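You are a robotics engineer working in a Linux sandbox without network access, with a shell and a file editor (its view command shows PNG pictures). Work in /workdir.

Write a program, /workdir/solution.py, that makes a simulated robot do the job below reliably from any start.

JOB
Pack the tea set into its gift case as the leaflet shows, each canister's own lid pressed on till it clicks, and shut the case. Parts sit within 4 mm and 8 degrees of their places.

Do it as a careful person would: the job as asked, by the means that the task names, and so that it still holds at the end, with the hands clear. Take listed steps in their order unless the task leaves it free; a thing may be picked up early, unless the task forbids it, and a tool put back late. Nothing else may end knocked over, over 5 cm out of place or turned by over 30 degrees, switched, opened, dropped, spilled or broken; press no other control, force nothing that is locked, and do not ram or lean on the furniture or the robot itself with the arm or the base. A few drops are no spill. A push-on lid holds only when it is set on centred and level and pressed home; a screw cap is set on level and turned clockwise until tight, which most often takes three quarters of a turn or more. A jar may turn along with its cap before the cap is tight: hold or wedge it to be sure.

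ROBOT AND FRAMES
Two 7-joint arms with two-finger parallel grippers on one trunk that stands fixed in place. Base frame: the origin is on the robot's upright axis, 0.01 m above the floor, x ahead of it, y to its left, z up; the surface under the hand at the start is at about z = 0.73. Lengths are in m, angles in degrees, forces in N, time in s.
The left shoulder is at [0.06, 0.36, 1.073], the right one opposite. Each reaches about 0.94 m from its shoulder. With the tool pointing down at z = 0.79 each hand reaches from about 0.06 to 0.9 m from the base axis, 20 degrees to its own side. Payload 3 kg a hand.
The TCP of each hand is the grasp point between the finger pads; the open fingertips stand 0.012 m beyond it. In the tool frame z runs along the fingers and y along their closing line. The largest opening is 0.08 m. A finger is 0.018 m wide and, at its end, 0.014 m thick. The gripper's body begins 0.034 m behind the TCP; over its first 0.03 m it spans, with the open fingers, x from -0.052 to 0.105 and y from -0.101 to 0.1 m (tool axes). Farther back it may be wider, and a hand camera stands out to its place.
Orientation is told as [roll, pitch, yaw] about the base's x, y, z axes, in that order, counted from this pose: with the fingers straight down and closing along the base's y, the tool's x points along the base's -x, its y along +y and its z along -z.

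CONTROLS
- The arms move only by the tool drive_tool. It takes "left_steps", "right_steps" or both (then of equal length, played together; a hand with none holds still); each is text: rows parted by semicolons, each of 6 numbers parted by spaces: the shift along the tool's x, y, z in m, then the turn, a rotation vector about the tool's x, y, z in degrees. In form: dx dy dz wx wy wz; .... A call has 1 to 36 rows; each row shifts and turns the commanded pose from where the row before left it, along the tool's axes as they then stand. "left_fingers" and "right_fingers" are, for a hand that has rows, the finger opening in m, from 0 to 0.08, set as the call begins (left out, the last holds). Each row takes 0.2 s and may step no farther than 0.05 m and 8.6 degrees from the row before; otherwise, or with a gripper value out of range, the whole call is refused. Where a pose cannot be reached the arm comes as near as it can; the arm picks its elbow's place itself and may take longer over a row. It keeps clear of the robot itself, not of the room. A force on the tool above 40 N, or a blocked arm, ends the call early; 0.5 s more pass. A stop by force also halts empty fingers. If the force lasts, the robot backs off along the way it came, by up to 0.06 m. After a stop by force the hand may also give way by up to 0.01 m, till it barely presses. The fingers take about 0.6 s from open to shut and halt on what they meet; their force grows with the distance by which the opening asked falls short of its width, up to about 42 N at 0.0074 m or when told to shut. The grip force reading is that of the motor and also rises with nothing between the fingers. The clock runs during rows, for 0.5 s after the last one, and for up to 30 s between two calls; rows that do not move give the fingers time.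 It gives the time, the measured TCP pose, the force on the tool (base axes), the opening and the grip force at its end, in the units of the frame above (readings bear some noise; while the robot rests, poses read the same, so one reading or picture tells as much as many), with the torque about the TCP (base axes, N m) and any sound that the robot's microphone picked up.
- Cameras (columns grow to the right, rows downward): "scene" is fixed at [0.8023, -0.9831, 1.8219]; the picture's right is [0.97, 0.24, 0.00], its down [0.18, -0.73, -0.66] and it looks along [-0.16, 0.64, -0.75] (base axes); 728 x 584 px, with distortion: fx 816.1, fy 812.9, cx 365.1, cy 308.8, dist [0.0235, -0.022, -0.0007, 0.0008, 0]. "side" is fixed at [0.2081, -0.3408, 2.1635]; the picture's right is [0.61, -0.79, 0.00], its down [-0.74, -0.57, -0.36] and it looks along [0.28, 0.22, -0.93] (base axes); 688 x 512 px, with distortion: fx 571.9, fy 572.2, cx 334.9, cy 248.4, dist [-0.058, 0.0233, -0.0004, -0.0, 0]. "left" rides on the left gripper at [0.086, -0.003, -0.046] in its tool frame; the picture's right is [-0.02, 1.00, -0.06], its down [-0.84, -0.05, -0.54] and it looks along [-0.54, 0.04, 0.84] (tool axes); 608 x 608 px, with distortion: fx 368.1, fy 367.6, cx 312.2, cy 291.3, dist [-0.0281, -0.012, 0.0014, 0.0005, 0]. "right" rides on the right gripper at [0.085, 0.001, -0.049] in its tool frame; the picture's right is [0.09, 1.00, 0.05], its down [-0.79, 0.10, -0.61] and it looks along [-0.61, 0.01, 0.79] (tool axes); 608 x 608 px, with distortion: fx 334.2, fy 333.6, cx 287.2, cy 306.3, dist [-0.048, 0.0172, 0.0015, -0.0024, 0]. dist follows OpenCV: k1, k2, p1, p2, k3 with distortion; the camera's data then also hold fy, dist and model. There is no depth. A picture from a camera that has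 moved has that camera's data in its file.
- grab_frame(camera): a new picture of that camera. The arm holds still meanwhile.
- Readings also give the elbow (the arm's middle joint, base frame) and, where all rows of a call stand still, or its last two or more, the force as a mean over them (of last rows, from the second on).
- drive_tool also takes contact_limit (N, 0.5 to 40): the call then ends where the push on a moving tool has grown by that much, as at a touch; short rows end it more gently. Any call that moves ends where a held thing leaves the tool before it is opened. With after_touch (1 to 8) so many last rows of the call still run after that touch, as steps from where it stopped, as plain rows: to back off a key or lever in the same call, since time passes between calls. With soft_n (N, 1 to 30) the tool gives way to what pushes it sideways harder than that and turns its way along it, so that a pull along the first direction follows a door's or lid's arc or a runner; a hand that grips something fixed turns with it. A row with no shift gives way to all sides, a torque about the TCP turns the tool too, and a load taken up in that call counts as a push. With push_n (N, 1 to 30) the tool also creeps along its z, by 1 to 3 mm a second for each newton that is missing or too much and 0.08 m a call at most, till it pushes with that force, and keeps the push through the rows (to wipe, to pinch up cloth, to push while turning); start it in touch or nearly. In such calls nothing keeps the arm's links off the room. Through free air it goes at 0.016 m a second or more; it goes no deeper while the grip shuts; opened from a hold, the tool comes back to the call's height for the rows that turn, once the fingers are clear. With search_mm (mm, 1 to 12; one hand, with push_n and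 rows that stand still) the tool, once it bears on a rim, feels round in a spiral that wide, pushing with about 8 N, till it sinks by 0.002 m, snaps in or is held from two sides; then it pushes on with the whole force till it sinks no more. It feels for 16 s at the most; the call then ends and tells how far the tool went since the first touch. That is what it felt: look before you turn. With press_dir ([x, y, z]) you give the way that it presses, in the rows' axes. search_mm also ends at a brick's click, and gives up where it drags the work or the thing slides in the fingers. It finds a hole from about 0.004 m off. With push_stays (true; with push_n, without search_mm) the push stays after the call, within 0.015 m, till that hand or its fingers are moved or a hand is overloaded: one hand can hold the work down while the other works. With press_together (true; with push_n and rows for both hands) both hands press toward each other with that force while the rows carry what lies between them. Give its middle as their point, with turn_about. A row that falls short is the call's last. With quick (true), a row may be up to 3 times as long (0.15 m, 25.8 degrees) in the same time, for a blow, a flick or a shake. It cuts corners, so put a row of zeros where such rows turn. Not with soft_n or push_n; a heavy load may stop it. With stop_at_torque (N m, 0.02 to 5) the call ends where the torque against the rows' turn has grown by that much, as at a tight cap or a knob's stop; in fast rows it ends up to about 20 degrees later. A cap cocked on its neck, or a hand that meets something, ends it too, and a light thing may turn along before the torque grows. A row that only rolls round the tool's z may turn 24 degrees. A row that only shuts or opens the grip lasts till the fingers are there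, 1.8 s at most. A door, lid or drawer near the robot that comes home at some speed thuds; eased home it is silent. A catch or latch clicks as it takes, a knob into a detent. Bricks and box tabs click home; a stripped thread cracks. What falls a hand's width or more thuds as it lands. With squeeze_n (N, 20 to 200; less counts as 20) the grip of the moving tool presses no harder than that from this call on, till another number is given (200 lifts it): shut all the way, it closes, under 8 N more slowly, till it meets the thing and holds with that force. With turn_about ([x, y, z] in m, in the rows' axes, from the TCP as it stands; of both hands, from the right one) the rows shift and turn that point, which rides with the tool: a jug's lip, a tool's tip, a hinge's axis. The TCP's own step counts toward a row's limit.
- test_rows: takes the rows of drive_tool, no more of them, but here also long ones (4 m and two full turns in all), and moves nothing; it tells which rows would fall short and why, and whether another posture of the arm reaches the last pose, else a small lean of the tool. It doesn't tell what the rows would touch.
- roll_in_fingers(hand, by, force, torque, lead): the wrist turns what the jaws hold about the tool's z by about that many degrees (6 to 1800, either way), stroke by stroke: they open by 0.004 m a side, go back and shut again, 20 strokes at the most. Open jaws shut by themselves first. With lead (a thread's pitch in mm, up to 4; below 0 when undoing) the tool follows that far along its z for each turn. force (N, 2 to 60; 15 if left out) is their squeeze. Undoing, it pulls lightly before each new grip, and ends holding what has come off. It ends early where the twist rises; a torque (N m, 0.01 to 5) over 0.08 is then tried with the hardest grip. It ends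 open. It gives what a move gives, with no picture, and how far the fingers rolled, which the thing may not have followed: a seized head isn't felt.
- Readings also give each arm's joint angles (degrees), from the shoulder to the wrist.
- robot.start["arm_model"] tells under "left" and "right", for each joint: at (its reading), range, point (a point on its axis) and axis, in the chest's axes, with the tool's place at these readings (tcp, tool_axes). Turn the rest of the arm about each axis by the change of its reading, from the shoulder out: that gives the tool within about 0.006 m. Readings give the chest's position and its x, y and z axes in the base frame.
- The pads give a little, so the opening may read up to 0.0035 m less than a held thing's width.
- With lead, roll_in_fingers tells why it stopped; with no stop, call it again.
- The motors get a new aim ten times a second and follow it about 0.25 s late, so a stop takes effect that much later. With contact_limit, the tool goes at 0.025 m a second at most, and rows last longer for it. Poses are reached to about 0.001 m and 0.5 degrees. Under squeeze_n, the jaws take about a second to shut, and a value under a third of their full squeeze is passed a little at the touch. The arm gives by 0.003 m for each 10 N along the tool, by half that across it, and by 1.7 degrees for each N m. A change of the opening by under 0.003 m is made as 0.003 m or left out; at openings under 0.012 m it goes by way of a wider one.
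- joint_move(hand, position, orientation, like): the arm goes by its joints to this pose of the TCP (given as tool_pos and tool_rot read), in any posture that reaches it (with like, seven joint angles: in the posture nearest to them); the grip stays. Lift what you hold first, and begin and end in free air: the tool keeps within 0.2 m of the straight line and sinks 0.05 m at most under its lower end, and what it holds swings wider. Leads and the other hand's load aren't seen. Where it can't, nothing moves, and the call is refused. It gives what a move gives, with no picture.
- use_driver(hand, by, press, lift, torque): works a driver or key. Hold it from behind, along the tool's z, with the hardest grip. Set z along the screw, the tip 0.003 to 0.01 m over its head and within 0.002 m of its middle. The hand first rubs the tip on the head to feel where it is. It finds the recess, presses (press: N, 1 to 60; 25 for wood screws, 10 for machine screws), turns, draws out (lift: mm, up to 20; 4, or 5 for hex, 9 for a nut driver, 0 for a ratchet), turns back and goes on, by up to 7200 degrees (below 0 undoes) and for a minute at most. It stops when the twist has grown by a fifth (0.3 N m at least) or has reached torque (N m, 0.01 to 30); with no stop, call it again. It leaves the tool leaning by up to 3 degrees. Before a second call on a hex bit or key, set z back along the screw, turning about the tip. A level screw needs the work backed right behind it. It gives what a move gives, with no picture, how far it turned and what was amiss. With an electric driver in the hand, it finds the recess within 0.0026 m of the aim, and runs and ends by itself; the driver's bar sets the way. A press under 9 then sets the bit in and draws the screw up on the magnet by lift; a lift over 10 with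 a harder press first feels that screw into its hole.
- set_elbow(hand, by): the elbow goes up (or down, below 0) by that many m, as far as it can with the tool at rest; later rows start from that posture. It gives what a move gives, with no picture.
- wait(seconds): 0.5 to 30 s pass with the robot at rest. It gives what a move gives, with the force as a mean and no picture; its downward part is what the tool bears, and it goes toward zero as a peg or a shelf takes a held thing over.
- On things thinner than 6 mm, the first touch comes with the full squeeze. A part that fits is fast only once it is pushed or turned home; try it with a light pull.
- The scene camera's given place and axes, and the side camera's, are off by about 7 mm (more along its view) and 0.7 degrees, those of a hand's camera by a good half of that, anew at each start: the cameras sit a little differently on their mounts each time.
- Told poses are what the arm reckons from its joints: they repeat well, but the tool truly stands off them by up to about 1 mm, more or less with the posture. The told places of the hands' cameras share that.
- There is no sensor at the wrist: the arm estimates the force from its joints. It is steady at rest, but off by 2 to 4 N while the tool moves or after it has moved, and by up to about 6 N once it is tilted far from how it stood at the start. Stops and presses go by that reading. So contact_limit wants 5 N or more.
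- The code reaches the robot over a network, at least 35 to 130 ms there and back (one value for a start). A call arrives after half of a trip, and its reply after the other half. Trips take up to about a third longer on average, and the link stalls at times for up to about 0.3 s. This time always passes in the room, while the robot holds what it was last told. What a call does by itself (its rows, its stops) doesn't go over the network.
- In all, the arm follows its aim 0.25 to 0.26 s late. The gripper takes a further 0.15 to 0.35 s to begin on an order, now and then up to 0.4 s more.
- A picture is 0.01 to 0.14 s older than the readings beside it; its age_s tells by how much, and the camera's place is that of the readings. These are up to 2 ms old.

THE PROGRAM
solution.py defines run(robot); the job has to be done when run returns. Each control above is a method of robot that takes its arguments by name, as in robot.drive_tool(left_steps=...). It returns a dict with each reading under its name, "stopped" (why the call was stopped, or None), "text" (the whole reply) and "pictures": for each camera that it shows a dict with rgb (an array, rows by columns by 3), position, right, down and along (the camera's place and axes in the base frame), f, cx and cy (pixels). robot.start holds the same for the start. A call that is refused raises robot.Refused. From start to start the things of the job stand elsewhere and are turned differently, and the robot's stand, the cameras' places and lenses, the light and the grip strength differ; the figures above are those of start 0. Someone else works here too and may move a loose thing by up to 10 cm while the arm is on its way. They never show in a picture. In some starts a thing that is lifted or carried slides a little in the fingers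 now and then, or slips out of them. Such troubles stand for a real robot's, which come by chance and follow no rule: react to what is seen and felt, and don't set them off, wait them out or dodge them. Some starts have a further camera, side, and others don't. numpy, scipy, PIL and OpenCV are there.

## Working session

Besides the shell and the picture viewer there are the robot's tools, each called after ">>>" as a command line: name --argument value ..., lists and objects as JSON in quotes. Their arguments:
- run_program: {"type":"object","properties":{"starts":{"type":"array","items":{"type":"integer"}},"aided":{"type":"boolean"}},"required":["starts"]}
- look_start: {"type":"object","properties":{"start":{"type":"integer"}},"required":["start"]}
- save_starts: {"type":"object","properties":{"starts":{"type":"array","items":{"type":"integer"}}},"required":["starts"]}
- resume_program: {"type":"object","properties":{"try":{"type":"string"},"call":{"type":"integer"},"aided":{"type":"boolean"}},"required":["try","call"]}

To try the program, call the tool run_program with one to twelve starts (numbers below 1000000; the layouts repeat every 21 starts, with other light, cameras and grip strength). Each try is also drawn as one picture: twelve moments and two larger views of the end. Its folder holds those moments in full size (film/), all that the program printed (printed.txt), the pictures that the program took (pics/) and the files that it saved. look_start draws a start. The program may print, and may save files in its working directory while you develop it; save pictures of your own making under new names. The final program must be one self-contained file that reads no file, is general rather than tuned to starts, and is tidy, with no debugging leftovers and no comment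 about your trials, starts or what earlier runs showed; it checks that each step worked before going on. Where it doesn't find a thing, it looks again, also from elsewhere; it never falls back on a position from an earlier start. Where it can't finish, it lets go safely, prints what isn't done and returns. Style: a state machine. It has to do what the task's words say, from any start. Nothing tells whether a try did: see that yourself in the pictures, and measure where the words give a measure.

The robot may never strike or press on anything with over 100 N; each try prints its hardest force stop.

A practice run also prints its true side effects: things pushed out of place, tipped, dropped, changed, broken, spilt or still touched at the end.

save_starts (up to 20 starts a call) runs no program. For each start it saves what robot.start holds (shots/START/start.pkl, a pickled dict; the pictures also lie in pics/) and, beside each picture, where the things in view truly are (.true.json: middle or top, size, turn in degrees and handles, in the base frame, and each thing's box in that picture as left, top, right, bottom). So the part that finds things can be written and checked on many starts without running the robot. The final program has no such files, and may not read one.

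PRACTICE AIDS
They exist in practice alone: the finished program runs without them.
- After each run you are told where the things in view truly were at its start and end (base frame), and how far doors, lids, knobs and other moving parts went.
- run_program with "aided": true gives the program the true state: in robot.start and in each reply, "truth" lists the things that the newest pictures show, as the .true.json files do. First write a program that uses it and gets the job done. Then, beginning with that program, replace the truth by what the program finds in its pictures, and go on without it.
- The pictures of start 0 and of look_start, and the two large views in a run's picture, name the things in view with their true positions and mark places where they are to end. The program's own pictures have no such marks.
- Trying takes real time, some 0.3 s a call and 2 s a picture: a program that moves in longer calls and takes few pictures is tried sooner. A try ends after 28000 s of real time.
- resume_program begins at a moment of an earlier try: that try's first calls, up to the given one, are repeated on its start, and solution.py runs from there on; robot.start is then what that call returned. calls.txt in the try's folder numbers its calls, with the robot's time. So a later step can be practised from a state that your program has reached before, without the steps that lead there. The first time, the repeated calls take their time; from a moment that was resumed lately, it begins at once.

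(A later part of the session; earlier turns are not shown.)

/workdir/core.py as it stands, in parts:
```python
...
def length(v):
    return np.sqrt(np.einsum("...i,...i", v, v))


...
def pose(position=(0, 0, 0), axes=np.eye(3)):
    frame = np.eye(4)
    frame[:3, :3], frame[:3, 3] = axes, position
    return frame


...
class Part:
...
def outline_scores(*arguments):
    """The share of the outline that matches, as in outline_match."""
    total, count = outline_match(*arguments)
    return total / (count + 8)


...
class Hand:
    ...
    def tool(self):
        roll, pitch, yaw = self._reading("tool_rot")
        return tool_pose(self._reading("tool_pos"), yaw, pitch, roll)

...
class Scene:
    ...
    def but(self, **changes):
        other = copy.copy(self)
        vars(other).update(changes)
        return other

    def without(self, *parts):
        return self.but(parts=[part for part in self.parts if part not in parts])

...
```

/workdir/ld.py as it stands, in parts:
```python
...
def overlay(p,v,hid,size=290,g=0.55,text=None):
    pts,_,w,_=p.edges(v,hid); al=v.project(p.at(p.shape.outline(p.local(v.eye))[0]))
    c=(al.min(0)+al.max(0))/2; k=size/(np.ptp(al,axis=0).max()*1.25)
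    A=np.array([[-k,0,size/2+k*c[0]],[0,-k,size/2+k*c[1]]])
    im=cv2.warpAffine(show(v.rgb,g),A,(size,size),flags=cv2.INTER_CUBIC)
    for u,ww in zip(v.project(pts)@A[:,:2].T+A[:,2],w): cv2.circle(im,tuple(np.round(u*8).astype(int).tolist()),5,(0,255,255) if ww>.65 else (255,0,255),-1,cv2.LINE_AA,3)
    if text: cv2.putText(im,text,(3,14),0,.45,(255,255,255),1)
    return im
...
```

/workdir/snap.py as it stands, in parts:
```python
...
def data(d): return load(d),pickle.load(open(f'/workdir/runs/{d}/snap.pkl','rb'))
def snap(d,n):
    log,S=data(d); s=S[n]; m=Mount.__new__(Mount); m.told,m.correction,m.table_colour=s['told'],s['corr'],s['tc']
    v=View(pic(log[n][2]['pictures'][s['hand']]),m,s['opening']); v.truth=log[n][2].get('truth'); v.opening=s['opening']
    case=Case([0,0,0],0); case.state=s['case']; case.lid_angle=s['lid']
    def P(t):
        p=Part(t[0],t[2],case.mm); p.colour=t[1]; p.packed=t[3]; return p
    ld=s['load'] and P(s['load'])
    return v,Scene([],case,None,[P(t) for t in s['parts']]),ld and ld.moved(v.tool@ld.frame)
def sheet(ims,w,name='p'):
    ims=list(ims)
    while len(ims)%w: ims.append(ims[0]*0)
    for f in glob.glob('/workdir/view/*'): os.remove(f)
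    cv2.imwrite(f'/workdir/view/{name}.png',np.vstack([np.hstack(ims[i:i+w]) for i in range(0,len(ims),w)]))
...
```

```bash
cd /workdir && grep -e calib runs/022_start5[013]/out.txt | cut -c1-260; awk '$1>=515 && $1<=525' runs/022_start53/out.txt | cut -c1-150; python3 - <<'E'
from snap import *
run='022_start53'; log,S=data(run)
ns=[n for n in S if 250<n<=259 and S[n]['fr']=='look_at']; print(ns)
ims=[]
for n in ns:
    v,s,_=snap(run,n); p=Part('cup',pose([.443,.107,s.case.table]),s.case.mm); ims.append(overlay(p,v,s.hides,330,.9,'%.2f faint %.1f'%(outline_scores(p,[v],s.hides)[0],v.faint)))
for n in (522,524):
    v,s,ld=snap(run,n); p=[p for p in s.parts if str(p)=='black canister'][0]; ims.append(overlay(p,v,s.but(parts=[*s.without(p).parts,ld]).hides,330,.5))
v,s,_=snap('022_start50',176); p=[p for p in s.parts if str(p)=='teapot'][0]; ims.append(overlay(p,v,s.without(p).hides,330,.6))
v,s,_=snap('022_start50',349); p=min([p for p in s.parts if not p.packed],key=lambda p:length(p.middle-v.tool[:3,3])); ims.append(overlay(p,v,s.without(p).hides,330,.6))
sheet(ims,4)
E
```

```text
runs/022_start50/out.txt:31  calib 12 0.97 [  635.9    48.    760.6 -1318.4  1021.7] [ 0.9  3.  -7.4 -9.4  1.7] [array([ -1.2,   1.5, -10.9,  -5.3,   3. ,   1.1]), array([ 6. ,  0.2,  7.2,  5.9, -1.8,  6.4])]
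runs/022_start50/out.txt:51  calib 20 0.99 [  635.5    48.    764.1 -1318.4  1020.2] [-0.2  0.   2.7 -0.  -1.6] [array([ -1.1,   1.7, -13.1,  -6.7,   2.5,   1.1]), array([ 5.1,  1.4,  5.3,  6. , -0.1,  6.7])]
runs/022_start50/out.txt:100  calib 8 0.98 [  595.3    49.3   764.7 -2621.   1017.9] [-0.1  0.2  0.1 -1.2 -2.2] [array([ -0.1,   1.1, -13. ,  -7.7,  -0.3,   0.4]), array([ 5.5,  1.6,  5.7,  6.9, -2.6,  7. ])]
runs/022_start51/out.txt:31  calib 12 0.94 [ 697.2  -13.2  759.4 2653.1  991. ] [  2.2  -3.2  -8.6 -17.2  31. ] [array([-2. ,  1.9, -4.1, -4.3,  2.8,  1.6]), array([-1.1,  0.9, -4.6,  2.3, -1.6,  3.7])]
runs/022_start51/out.txt:51  calib 20 0.99 [ 697.1  -13.3  762.  2652.9  990.1] [ 0.   0.1  1.9  0.2 -0.8] [array([-2.4,  2.3, -5.8, -5.6,  3.1,  1.7]), array([-1.3,  1.4, -6.5,  2. , -1. ,  4. ])]
runs/022_start51/out.txt:122  calib 8 0.99 [  577.    147.1   762.1 -2845.3   989.9] [-0.1  0.  -0.4 -1.7 -0.2] [array([-2.5,  1.9, -5.5, -5.7,  2.6,  3.2]), array([-1.2,  0.9, -6.8,  1.4, -1.6,  5.8])]
runs/022_start53/out.txt:32  calib 12 0.99 [ 538.1  290.6  774.7 -133.4 1019.9] [-1.9  0.6  6.7 23.7 -0.1] [array([-0.8,  3.2,  1.3,  5.9, -4.1,  5.4]), array([ 1.9, -3. , -4.7,  2.8, -1.2,  2. ])]
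runs/022_start53/out.txt:52  calib 20 0.99 [ 538.5  290.5  776.6 -133.7 1018.8] [ 0.2 -0.2  1.3  0.2 -1.1] [array([-1.1,  3.2,  0.2,  4.9, -3.5,  5.8]), array([ 1.4, -2.4, -5.3,  2. , -0.5,  2.9])]
runs/022_start53/out.txt:128  calib 8 0.96 [ 579.6  369.6  777.4  390.3 1014.3] [ 0.3 -0.3  0.2 -0.1 -4.4] [array([-1.2,  2.6,  0.8,  3.8, -2.9,  5.6]), array([ 0.9, -2.1, -4.4,  2. , -0.2,  2.5])]
515  fit sight black lid 0.81 [-0.5  0.2 -0.3] [0. 0. 0.]
515  fit sight black lid 0.8 [ 0.4  0.2 -0.2] [0. 0. 0.]
515  sight black lid 0.64 [-0.5  0.2 -0.3] [ 0.7  1.2 -0.2] 0
517  fit sight black lid 0.57 [-0.4  0.5 -0.3] [0. 0. 0.]
517  fit sight black lid 0.56 [ 0.5 -0.5 -0.3] [0. 0. 0.]
517  sight black lid 0.44 [-0.4  0.5 -0.3] [1.1 0.7 0.1] 0
519  grip 43.5
520 == pack t=925 cpu=102
520 INSERT left lean 0 cost 1.6
522  fit sight_load black lid 0.72 [ 0.1  0.1 -0.1] [ 0.   1.4 -0. ]
522  fit line_up black canister 0.27 [-0.5  0.  -0. ] [0. 0. 0.]
524  fit sight_load black lid 0.69 [0.4 0.1 0.4] [0.3 0.3 0. ]
524  fit line_up black canister 0.19 [-0.1  0.2  0. ] [0. 0. 0.]
524 TROUBLE the black canister is not where it was
524 == recover t=930 cpu=102
525 == set_aside t=931 cpu=102
525 SETDOWN [614.9  90.  764.7] left lean -0 cost 3.3
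[253, 255, 257, 259]
```

View /workdir/view/p.png

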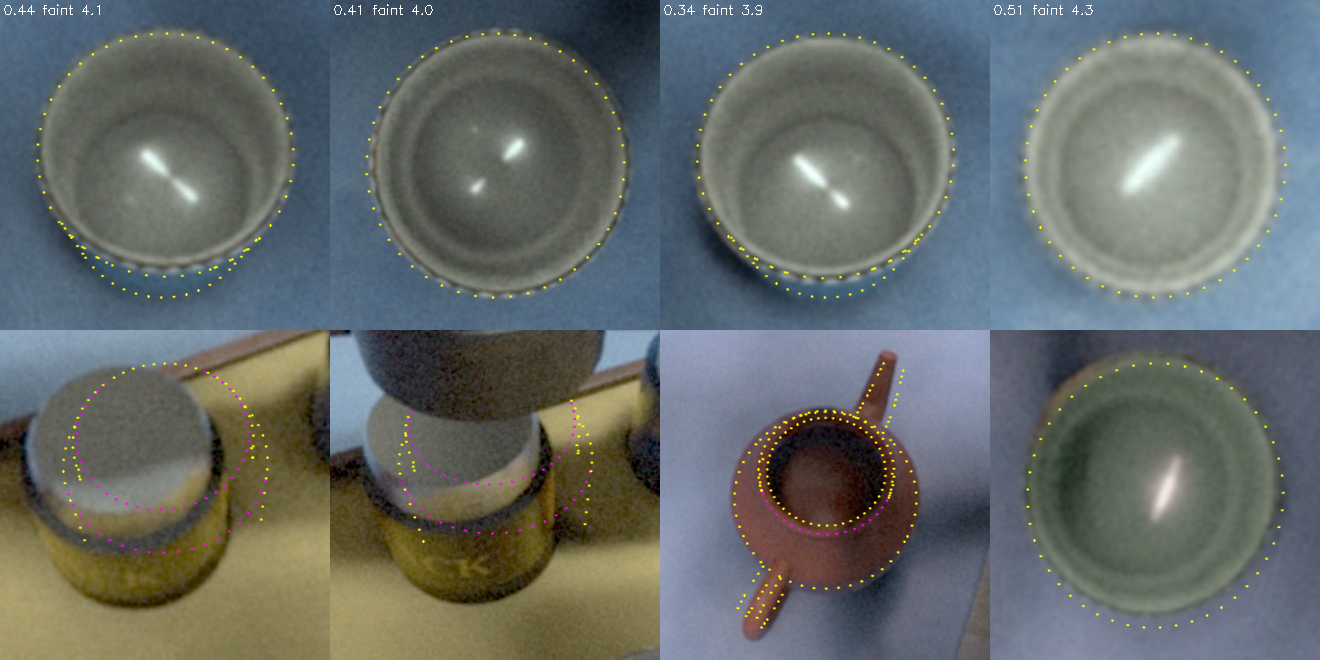

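```bash
cd /workdir && ls && wc -l src/*
```

```text
ba0.pkl
ba0.py
bak
base.py
block.py
build.py
calls.py
core.py
dev
ed.py
f1.txt
f2.txt
feas.py
geo0.py
ld.py
mont.py
pic.py
pics
prof.py
prof2.py
prof3.py
rep.py
runs
sc.py
shots
snap.py
solution.py
src
start0
t1.py
t2.py
t3.py
t4.py
t5.py
t6.py
tr.py
view
   123 src/00_head.py
   160 src/10_view.py
   226 src/20_case.py
   261 src/30_parts.py
   328 src/40_search.py
    99 src/50_arm.py
   111 src/60_hand.py
   146 src/65_scene.py
   400 src/70_plan.py
   191 src/80_worker.py
   209 src/85_handler.py
   284 src/90_packer.py
  2538 total
```

```bash
cd /workdir && cat src/85_handler.py src/90_packer.py
```

```text
# ---------------------------------------------------------------- handling

GRIP_FORCE = 30
TOUCH = 7


class Handler(Surveyor):
    """The single actions on the parts and on the case; each raises Trouble if it did not work."""

    def __init__(self, robot):
        super().__init__(robot)
        self.stance = None  # of the action under way
        self.at_work = False  # whether its hand is on the stance's way in or out

    def begin(self, stance):
        """Bring the hand to the outer pose of the stance, in the posture that was planned."""
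        self.stance, hand = stance, stance.hand
        self.travel(hand, stance.poses[-1], stance.joints)
        planned, reached = hand.arm.spheres(hand.arm.forward(np.array([stance.joints, hand.joints]))[1])[0]
        if length(planned - reached).max() > 0.03:
            raise Trouble(f"the {hand.name} arm did not take the posture that was planned")
        self.at_work = True
        return hand

    def end(self):
        self.stance, self.at_work = None, False

    def back_out(self):
        """Break off the action under way, and shun its stance from now on."""
        stance, at_work = self.stance, self.at_work
        self.end()
        if stance:
            hand = stance.hand
            hand.arm.shunned.append(stance.poses[0])
            if at_work:
                if not hand.load:
                    hand.follow([], fingers=stance.opening, rest=2)
                way = [shifted(hand.aim, UP * np.clip((stance.poses[-1] - hand.aim)[2, 3], 0, 0.02)), stance.poses[-1]]
                hand.follow(way, step=0.015)

    def approach(self, hand, poses, opening):
        stopped = hand.follow(poses, step=0.005, fingers=opening, contact_limit=TOUCH + 2)
        if gap(hand.tool, poses[-1])[0] > 0.003:
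            raise Trouble(f"the {hand.name} hand did not get to its grip: {stopped or 'out of reach'}")

    def sight(self, part, view):
        """The resting part as a close view shows it."""
        trials, hidden = [part.moved(part.frame), part.moved(part.frame)], self.scene.without(part).hides
        slide_to_outline(trials[1], [view], hidden, np.eye(3), 0.006, 0.001)
        swivel = 3 * (part.kind == "teapot" or 10 < part.tilt < 170)
        agreeing = [fit_outline(trial, [view], hidden, [0.002, 0.002, 0.0004, 0, 0, swivel]) for trial in trials]
        if max(agreeing) < 0.33:
            raise Trouble(f"the {part} is not where it was")
        return trials[np.argmax(agreeing)]

    def sight_case(self, view, held=()):
        before = self.scene.case.frame
        if not self.locate_case([view], held) or np.dot(gap(before, self.scene.case.frame), (1, 0.002)) > 0.012:
            raise Trouble("the case is not where it was")

    def sight_load(self, hand, view):
        """See how far the part has slid down in the fingers; returns it as it stands in the room."""
        part = hand.load.moved(view.tool @ hand.load.frame)
        drops = np.arange(-2, 14)[:, None] * -MM * UP
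        seen = part.moved(shifted(part.frame, drops[outline_scores(part, [view], nothing_hides, drops, 2).argmax()]))
        if fit_outline(seen, [view], nothing_hides, [0.001, 0.001, 0.002, 2, 2, 0], reaches=(6, 3, 2)) < 0.25:
            raise Trouble(f"the {part} has shifted in the fingers")
        slide = (seen.middle - part.middle)[2]
        if slide < -0.002:
            part.frame = shifted(part.frame, slide * UP)
            hand.load.frame = np.linalg.inv(view.tool) @ part.frame
        return part

    def pick(self, part, stance):
        hand, planned = self.begin(stance), part.middle
        self.scene.settle(part)
        part.frame = self.sight(part, hand.look()).frame
        poses = shifted(stance.poses, part.middle - planned)
        above = 2 * part.middle[2] - part.lowest + 0.009 - tip_height(poses[1])
        share = np.clip(above / (poses[2] - poses[1])[2, 3], 0, 1)
        self.approach(hand, [poses[2], poses[1] + share * (poses[2] - poses[1])], stance.opening)
        if length(self.sight(part, hand.look()).middle - part.middle) > 0.003:
            raise Trouble(f"the {part} has moved")
        self.approach(hand, poses[1::-1], stance.opening)
        hand.follow([], fingers=0, rest=1, squeeze_n=GRIP_FORCE)
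        self.scene.parts.remove(part)
        hand.load, hand.load_width = part.moved(np.linalg.inv(hand.tool) @ part.frame), width(part)
        hand.load.frame[1, 3] -= hand.load.middle[1]
        hand.feel_load()
        stopped = hand.follow(poses[1:], step=0.015)
        if stopped:
            raise Trouble(f"the {part} could not be lifted: {stopped}")
        self.end()

    def lower(self, hand, target, beyond):
        """Lower the load to the target, or till it touches; returns how far above the target it has stopped."""
        hand.follow([shifted(target, 0.027 * UP), shifted(target, -beyond * UP)], step=0.0025, contact_limit=TOUCH)
        return (hand.tool - target)[2, 3]

    def let_go(self, hand, stance):
        """Open the fingers and draw back; returns the part as it was left."""
        part, hand.load = hand.load.moved(hand.tool @ hand.load.frame), None
        self.scene.parts.append(part)
        hand.follow([], fingers=stance.opening, rest=2)
        hand.follow(shifted(stance.poses[1:], np.maximum((hand.aim - stance.poses[0])[:3, 3], (-1, -1, 0))), step=0.02)
        self.end()
        return part

    def set_down(self, stance):
        """Put the load on the table; returns the part as it has come to rest."""
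        hand, scene = self.begin(stance), self.scene
        planned = stance.poses[0] @ hand.load.frame
        upright = planned[2, 2] > 0.998
        hand.follow([shifted(stance.poses[0], 0.027 * UP)], step=0.015)
        self.lower(hand, stance.poses[0], 0.0015 if upright else 0)
        part = self.let_go(hand, stance)
        part.frame = planned
        if upright:
            part.frame = self.sight(part, hand.look()).frame
            return part
        views = self.look_closely(part.middle)
        scene.parts.remove(part)
        found = self.identify(views, [np.append(part.middle[:2], scene.case.table + 0.02)])
        if not found or found.kind != part.kind:
            raise Trouble(f"the {part} has rolled away")
        found.colour = part.colour
        return found

    def line_up(self, hand, seat):
        """Look at the held part and at its seat; returns the tool pose in which it is seated."""
        view = hand.look()
        part = self.sight_load(hand, view)
        if seat.below:
            below = seat.below.part
            hidden = self.scene.but(parts=[*self.scene.without(below).parts, part]).hides
            if fit_outline(below, [view], hidden, [0.001, 0.001, 0.0003, 0, 0, 0]) < 0.25:
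                seat.below.checked = False
                raise Trouble(f"the {below} is not where it was")
        else:
            self.sight_case(view, [part])
        goal = seat.ideal(self.scene.case).frame
        if part.kind != "teapot":
            goal[:3, :3] = turn("z", heading(part.frame[:, 0]))
        return goal @ np.linalg.inv(hand.load.frame)

    def insert(self, stance, seat):
        hand = self.begin(stance)
        target = self.line_up(hand, seat)
        hand.follow([shifted(target, 0.07 * UP), shifted(target, 0.032 * UP)], step=0.015)
        target = self.line_up(hand, seat)
        if self.lower(hand, target, 0.003) > 0.0055:
            hand.follow([], rest=3, push_n=10, search_mm=4, press_dir=(-UP @ hand.tool[:3, :3]).tolist())
        if (hand.tool - target)[2, 3] > 0.0065:
            raise Trouble(f"the {hand.load} did not go into its seat")
        part = self.let_go(hand, stance)
        seat.fill(part, self.scene.case, seat.ideal(self.scene.case).crown)

    def press_lid(self, stance, lid):
        """Press the lid home with the shut fingertips; returns whether it has clicked and stayed on."""
        hand, axes = stance.hand, stance.poses[0][:3, :3]
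        edge = -PAD_HALF * np.sign(axes[2, 0]) * (abs(axes[2, 0]) > 0.05)
        touching = pose(lid.at(UP * lid.shape.height) - axes @ (edge, 0, PAD_MIDDLE + PAD_HALF), axes)
        clear, above = hand.aim, shifted(touching, 0.018 * UP)
        hand.follow([shifted(touching, 0.05 * UP), above], step=0.015, fingers=0)
        for force in (26, 30):
            hand.follow([shifted(touching, -0.002 * UP)], step=0.003, contact_limit=TOUCH)
            hand.follow([], rest=force // 3, push_n=force, press_dir=(-UP @ axes).tolist())
            hand.follow([above], step=0.01)
            if self.clicked():
                break
        hand.follow([clear], fingers=stance.opening)
        return self.clicked()

    def clicked(self):
        """Whether a lid has been heard to snap on, and not to come off after that."""
        sounds = self.link.sounds
        return max(sounds.rfind("snap"), sounds.rfind("click")) > sounds.rfind("pop")

    def haul(self, stance, poses, squeeze):
        """Take hold at the second pose, lead the way to the last but one and let go; returns the motion made."""
        hand = stance.hand
        hand.follow([], fingers=stance.opening, rest=1)
        self.approach(hand, poses[:2], stance.opening)
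        hand.follow([], fingers=0, rest=1, squeeze_n=squeeze)
        if not 0.004 < stance.opening - hand.opening < 0.032:
            raise Trouble("the fingers got no hold of the case")
        self.at_work, gripped = False, hand.tool
        if not hand.follow(poses[2:-2], step=0.011):
            hand.follow(poses[-2:-1], step=0.0012)
        motion = hand.tool @ np.linalg.inv(gripped)
        hand.follow([], fingers=stance.opening, rest=2)
        hand.follow([shifted(hand.aim, (poses[-1] - poses[-2])[:3, 3])], step=0.015)
        return motion

    def drag_case(self, stance, goal):
        hand, scene = self.begin(stance), self.scene
        planned = scene.case.frame
        self.sight_case(hand.look())
        poses = scene.case.frame @ np.linalg.inv(planned) @ np.array(stance.poses[::-1])
        scene.move_case(self.haul(stance, poses, 200) @ scene.case.frame)
        if gap(scene.case.frame, goal)[0] > 0.02:
            raise Trouble("the case did not slide all the way")
        self.end()

    def lower_lid(self, stance):
        self.begin(stance)
        self.haul(stance, stance.poses[::-1], 20)
        stance.hand.follow([shifted(stance.hand.aim, 0.025 * UP)])
        self.end()
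# ---------------------------------------------------------------- the job

PATIENCE = 30


class Packer(Handler):
    """The state machine: each state does one step and returns the next state."""

    def __init__(self, robot):
        super().__init__(robot)
        self.seats = leaflet_seats()
        self.track = ()  # frames through which the case is to be drawn
        self.in_the_way = []  # parts to be set aside first
        self.wanted = []  # parts for which room is being made
        self.handled = None  # the part on the table that was last gone for or set down
        self.surveyed = self.case_known = self.in_doubt = self.lid_moved = self.is_shut = False
        self.setbacks, self.most_packed, self.last_trouble = 0, 0, "there is no way to get on"

    def run(self):
        state = self.survey
        while state:
            try:
                state = state()
            except (Trouble, ValueError, self.link.robot.Refused) as trouble:
                self.setbacks, self.last_trouble = self.setbacks + 3, trouble
                state = None if state == self.finish else self.recover
            if state and self.setbacks > PATIENCE:
                state = self.finish
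        if not self.is_shut:
            left = [" ".join(filter(None, (seat.colour, seat.kind))) for seat in self.seats if not seat.part]
            print(f"Not done: {self.last_trouble}. Not packed: {', '.join(left) or 'nothing'}. The case is not shut.")

    def loaded_hand(self):
        return next((hand for hand in self.hands if hand.load), None)

    def seat_for(self, part):
        """The first empty seat for a part of this kind and colour."""
        return next(seat for seat in self.seats
                    if not seat.part and (seat.kind, seat.colour) == (part.kind, part.colour))

    def unpack(self, seat):
        """Count the seat's part as loose again, to be taken out of the case."""
        seat.part.packed = False
        self.in_the_way.append(seat.part)
        seat.part, seat.checked = None, False

    def colour_seats(self, views):
        """Read from the floors of the wells which colour goes where."""
        case = self.scene.case
        for kind, typical in FLOOR_TINTS.items():
            seats = [seat for seat in self.seats if seat.kind == kind]
            tints = [tint(lambda eye: case.at(seat.spot + 8 * circle(12)),
                          [view for view in views if unit(view.eye - case.at(seat.spot))[2] > 0.85], case.behind_lid)
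                     for seat in seats]
            for seat, colour in zip(seats, name_colours(tints, list(typical) * (len(seats) // len(typical)), typical)):
                seat.colour = colour
        for seat in self.seats:
            if seat.below:
                seat.colour = seat.below.colour

    def colour_parts(self, views):
        """Share the colours that are left among the parts that have none yet."""
        for kind, typical in PART_TINTS.items():
            parts = [part for part in self.scene.parts if part.kind == kind]
            names = Counter(seat.colour for seat in self.seats if seat.kind == kind)
            names -= Counter(part.colour for part in parts)
            parts = [part for part in parts if not part.colour]
            tints = [tint(part.colour_spots, views, self.scene.without(part).hides) for part in parts]
            for part, colour in zip(parts, name_colours(tints, list(names.elements()), typical)):
                part.colour = colour

    def make_room(self, parts):
        """Note what has to be cleared away to get at one of these parts."""
        for part in parts:
            others = [other for other in blockers(self.scene, part) if other not in self.in_the_way]
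            if others:
                self.in_the_way += others
                self.wanted.append(part)
                return self.choose
        raise Trouble(f"no hand can get at the {parts[0]}")

    def sits_right(self, seat, views):
        """Whether the views show the seat's part in its place; notes just where it sits."""
        case = self.scene.case
        seen = seat.ideal(case)
        if fit_freely(seen, views, self.scene.without(seat.part), (4, 2.5, 1.5)) < 0.3 or not seat.holds(seen, case):
            return False
        seat.fill(seat.part, case, seen.crown)
        return True

    # The states.

    def survey(self):
        views = self.first_look()
        self.colour_seats(views)
        self.find_parts(views)
        self.colour_parts(views)
        self.surveyed = True
        return self.plan_room

    def plan_room(self):
        """Decide whether the case has to be moved, and what has to make way."""
        lidless = [seat.below for seat in self.seats if seat.kind == "lid" and not seat.part]
        spare = lidless[-1] if lidless and all(seat.part for seat in lidless) else None
        seats, scene = [copy.copy(seat) for seat in self.seats], self.scene
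        if spare:  # a finger needs an empty well to draw the case by
            seats[self.seats.index(spare)].part, scene = None, scene.without(spare.part)
        self.track, in_the_way = lidless and plan_case_move(scene, seats) or ((), [])
        self.in_the_way, self.wanted = [part for part in scene.parts if not part.packed and (
            part in in_the_way or scene.case.under(part.middle))], []
        if spare and len(self.track):
            self.unpack(spare)
        return self.choose

    def choose(self):
        if self.lid_moved:
            return self.check_lid
        if self.in_doubt:
            return self.look_again
        if self.in_the_way:
            return self.clear_away
        if len(self.track):
            return self.move_case
        if not self.case_known:
            return self.measure_case
        step = min((seat.step for seat in self.seats if not seat.part), default=len(LEAFLET))
        if not all(seat.checked for seat in self.seats if seat.step < step):
            return self.review
        return self.fetch if step < len(LEAFLET) else self.shut

    def clear_away(self):
        options = [(stance, part) for part in self.in_the_way for stance in [plan_pick(self.scene, part)] if stance]
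        if not options:
            return self.make_room(self.in_the_way)
        stance, self.handled = min(options, key=lambda option: option[0].cost)
        self.pick(self.handled, stance)
        self.in_the_way.remove(self.handled)
        return self.set_aside

    def move_case(self):
        stance = plan_drag(self.scene, self.seats, self.track)
        if not stance:
            raise Trouble("no hand can draw the case")
        goal, self.track, self.case_known = self.track[-1], (), False
        self.drag_case(stance, goal)
        return self.choose

    def measure_case(self):
        self.study_case([], 0.2)
        self.case_known = True
        return self.choose

    def fetch(self):
        """Take a part for the next seat: with a grip that can seat it, or else to a better place."""
        seat = next(seat for seat in self.seats if not seat.part)
        parts = [part for part in self.scene.parts if not part.packed and self.seat_for(part) is seat]
        options, self.wanted = [], []
        for part in parts:
            direct, any_way = plan_transfer(self.scene, part, seat.ideal(self.scene.case)), plan_pick(self.scene, part)
            if direct:
                options.append((direct.cost, part, direct, self.pack))
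            if any_way:
                options.append((any_way.cost + 4, part, any_way, self.set_aside))
        if not options:
            return self.make_room(parts)
        _, self.handled, stance, following = min(options, key=lambda option: option[0])
        self.pick(self.handled, stance)
        return following

    def set_aside(self):
        """Put the held part down where it is out of the way and easy to take to its seat."""
        hand, options = self.loaded_hand(), []
        later = self.scene.with_case_at(self.track[-1]) if len(self.track) else self.scene
        seated = self.seat_for(hand.load).ideal(later.case)
        for spot in itertools.islice(spare_spots(self.scene, hand, self.track, self.wanted), 15):
            stance = plan_set_down(self.scene, hand, spot)
            if stance:
                part = hand.load.moved(stance.poses[0] @ hand.load.frame)
                standing = part.moved(pose(spot, turn("z", heading(part.frame[:, 0]))))
                onward = plan_transfer(later.without(*self.in_the_way), standing, seated)
                stance.cost += 0.1 * len(options) + 0.1 * part.tilt + (onward.cost if onward else 10)
                options.append(stance)
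                if cheapest(options).cost < 3.5 + 0.3 * len(options):
                    break
        if not options:
            raise Trouble(f"there is no free place for the {hand.load}")
        self.setbacks += 1
        self.handled = self.set_down(cheapest(options))
        return self.choose

    def pack(self):
        hand = self.loaded_hand()
        seat = self.seat_for(hand.load)
        stance = plan_insertion(self.scene, hand, seat.ideal(self.scene.case))
        if not stance:
            return self.set_aside
        self.link.sounds = ""
        self.insert(stance, seat)
        if seat.kind == "lid" and not self.press_lid(stance, seat.part):
            self.handled = seat.part
            self.unpack(seat)
            raise Trouble(f"the {self.handled} did not click")
        packed = sum(seat.part is not None for seat in self.seats)
        if packed > self.most_packed:
            self.most_packed, self.setbacks = packed, 0
        return self.choose

    def review(self):
        """Look at the uppermost part in each well from several sides; what doesn't sit right counts as lost."""
        scene = self.scene
        views = self.look_closely(scene.case.at(CASE_SIGHT))
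        if not self.locate_case(views):
            raise Trouble("the case is not where it was")
        filled = [seat for seat in self.seats if seat.part]
        for seat in filled:
            covered = any(other.below is seat for other in filled)
            seat.checked = covered or seat.kind == "lid" or self.sits_right(seat, views)
        amiss = [seat for seat in filled if not seat.checked]
        for seat in amiss:
            scene.parts.remove(seat.part)
            seat.part = None
        if amiss:
            raise Trouble(f"a {amiss[0].kind} does not sit right")
        return self.choose

    def shut(self):
        case = self.scene.case
        over_tab = to_world(case.lid_frame(), TAB_GRIP * case.mm) + 0.02 * UP
        views = self.look_at(self.nearest_hand(over_tab), over_tab, (0.16, 0.22, 0.28), case.yaw + 90)
        if views:
            case.lid_angle = measure_lid(case, views, case.lid_angle + np.arange(-4, 4, 0.1))
        stance = plan_shutting(self.scene)
        if not stance:
            raise Trouble("no hand can get at the lid of the case")
        self.lid_moved = True
        self.lower_lid(stance)
        return self.check_lid

    def check_lid(self):
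        """See how far open the lid of the case stands after it has been moved."""
        views = self.second_look()
        case = self.scene.case
        case.lid_angle = measure_lid(case, views, np.arange(0, 135, 0.4))
        self.lid_moved, self.is_shut = False, case.lid_angle < 2.5
        self.setbacks, self.last_trouble = self.setbacks + 3, "the lid of the case stays open"
        return self.finish if self.is_shut else self.shut

    def recover(self):
        """Get clear, put down what is held, and then look at everything again."""
        self.back_out()
        if not self.surveyed:
            return self.survey
        self.in_doubt = True
        return self.set_aside if self.loaded_hand() else self.choose

    def look_again(self):
        scene, views = self.scene, self.second_look()
        scene.parts = [part for part in scene.parts if part.packed or (
            part is not self.handled and still_shows(part, views, scene.without(part).hides))]
        self.search(views)
        self.colour_parts(views)
        for seat, part in itertools.product(self.seats, scene.parts):
            if not seat.part and seat.kind != "lid" and seat.holds(part, scene.case):
                seat.fill(part, scene.case, part.crown)
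                seat.checked = True
        self.in_doubt = False
        return self.plan_room

    def finish(self):
        """Let go of what is held, where it touches down, and bring both hands to rest."""
        self.back_out()
        hand = self.loaded_hand()
        if hand:
            height = hand.load.moved(hand.tool @ hand.load.frame).lowest - self.scene.case.table
            start, hand.load = hand.aim, None
            hand.follow([shifted(start, -height * UP)], step=0.005, contact_limit=TOUCH)
            hand.follow([], fingers=hand.load_width + RELEASE_PLAY, rest=2)
            hand.follow([start])
        for hand in self.hands:
            self.rest(hand)


def run(robot):
    Packer(robot).run()
```

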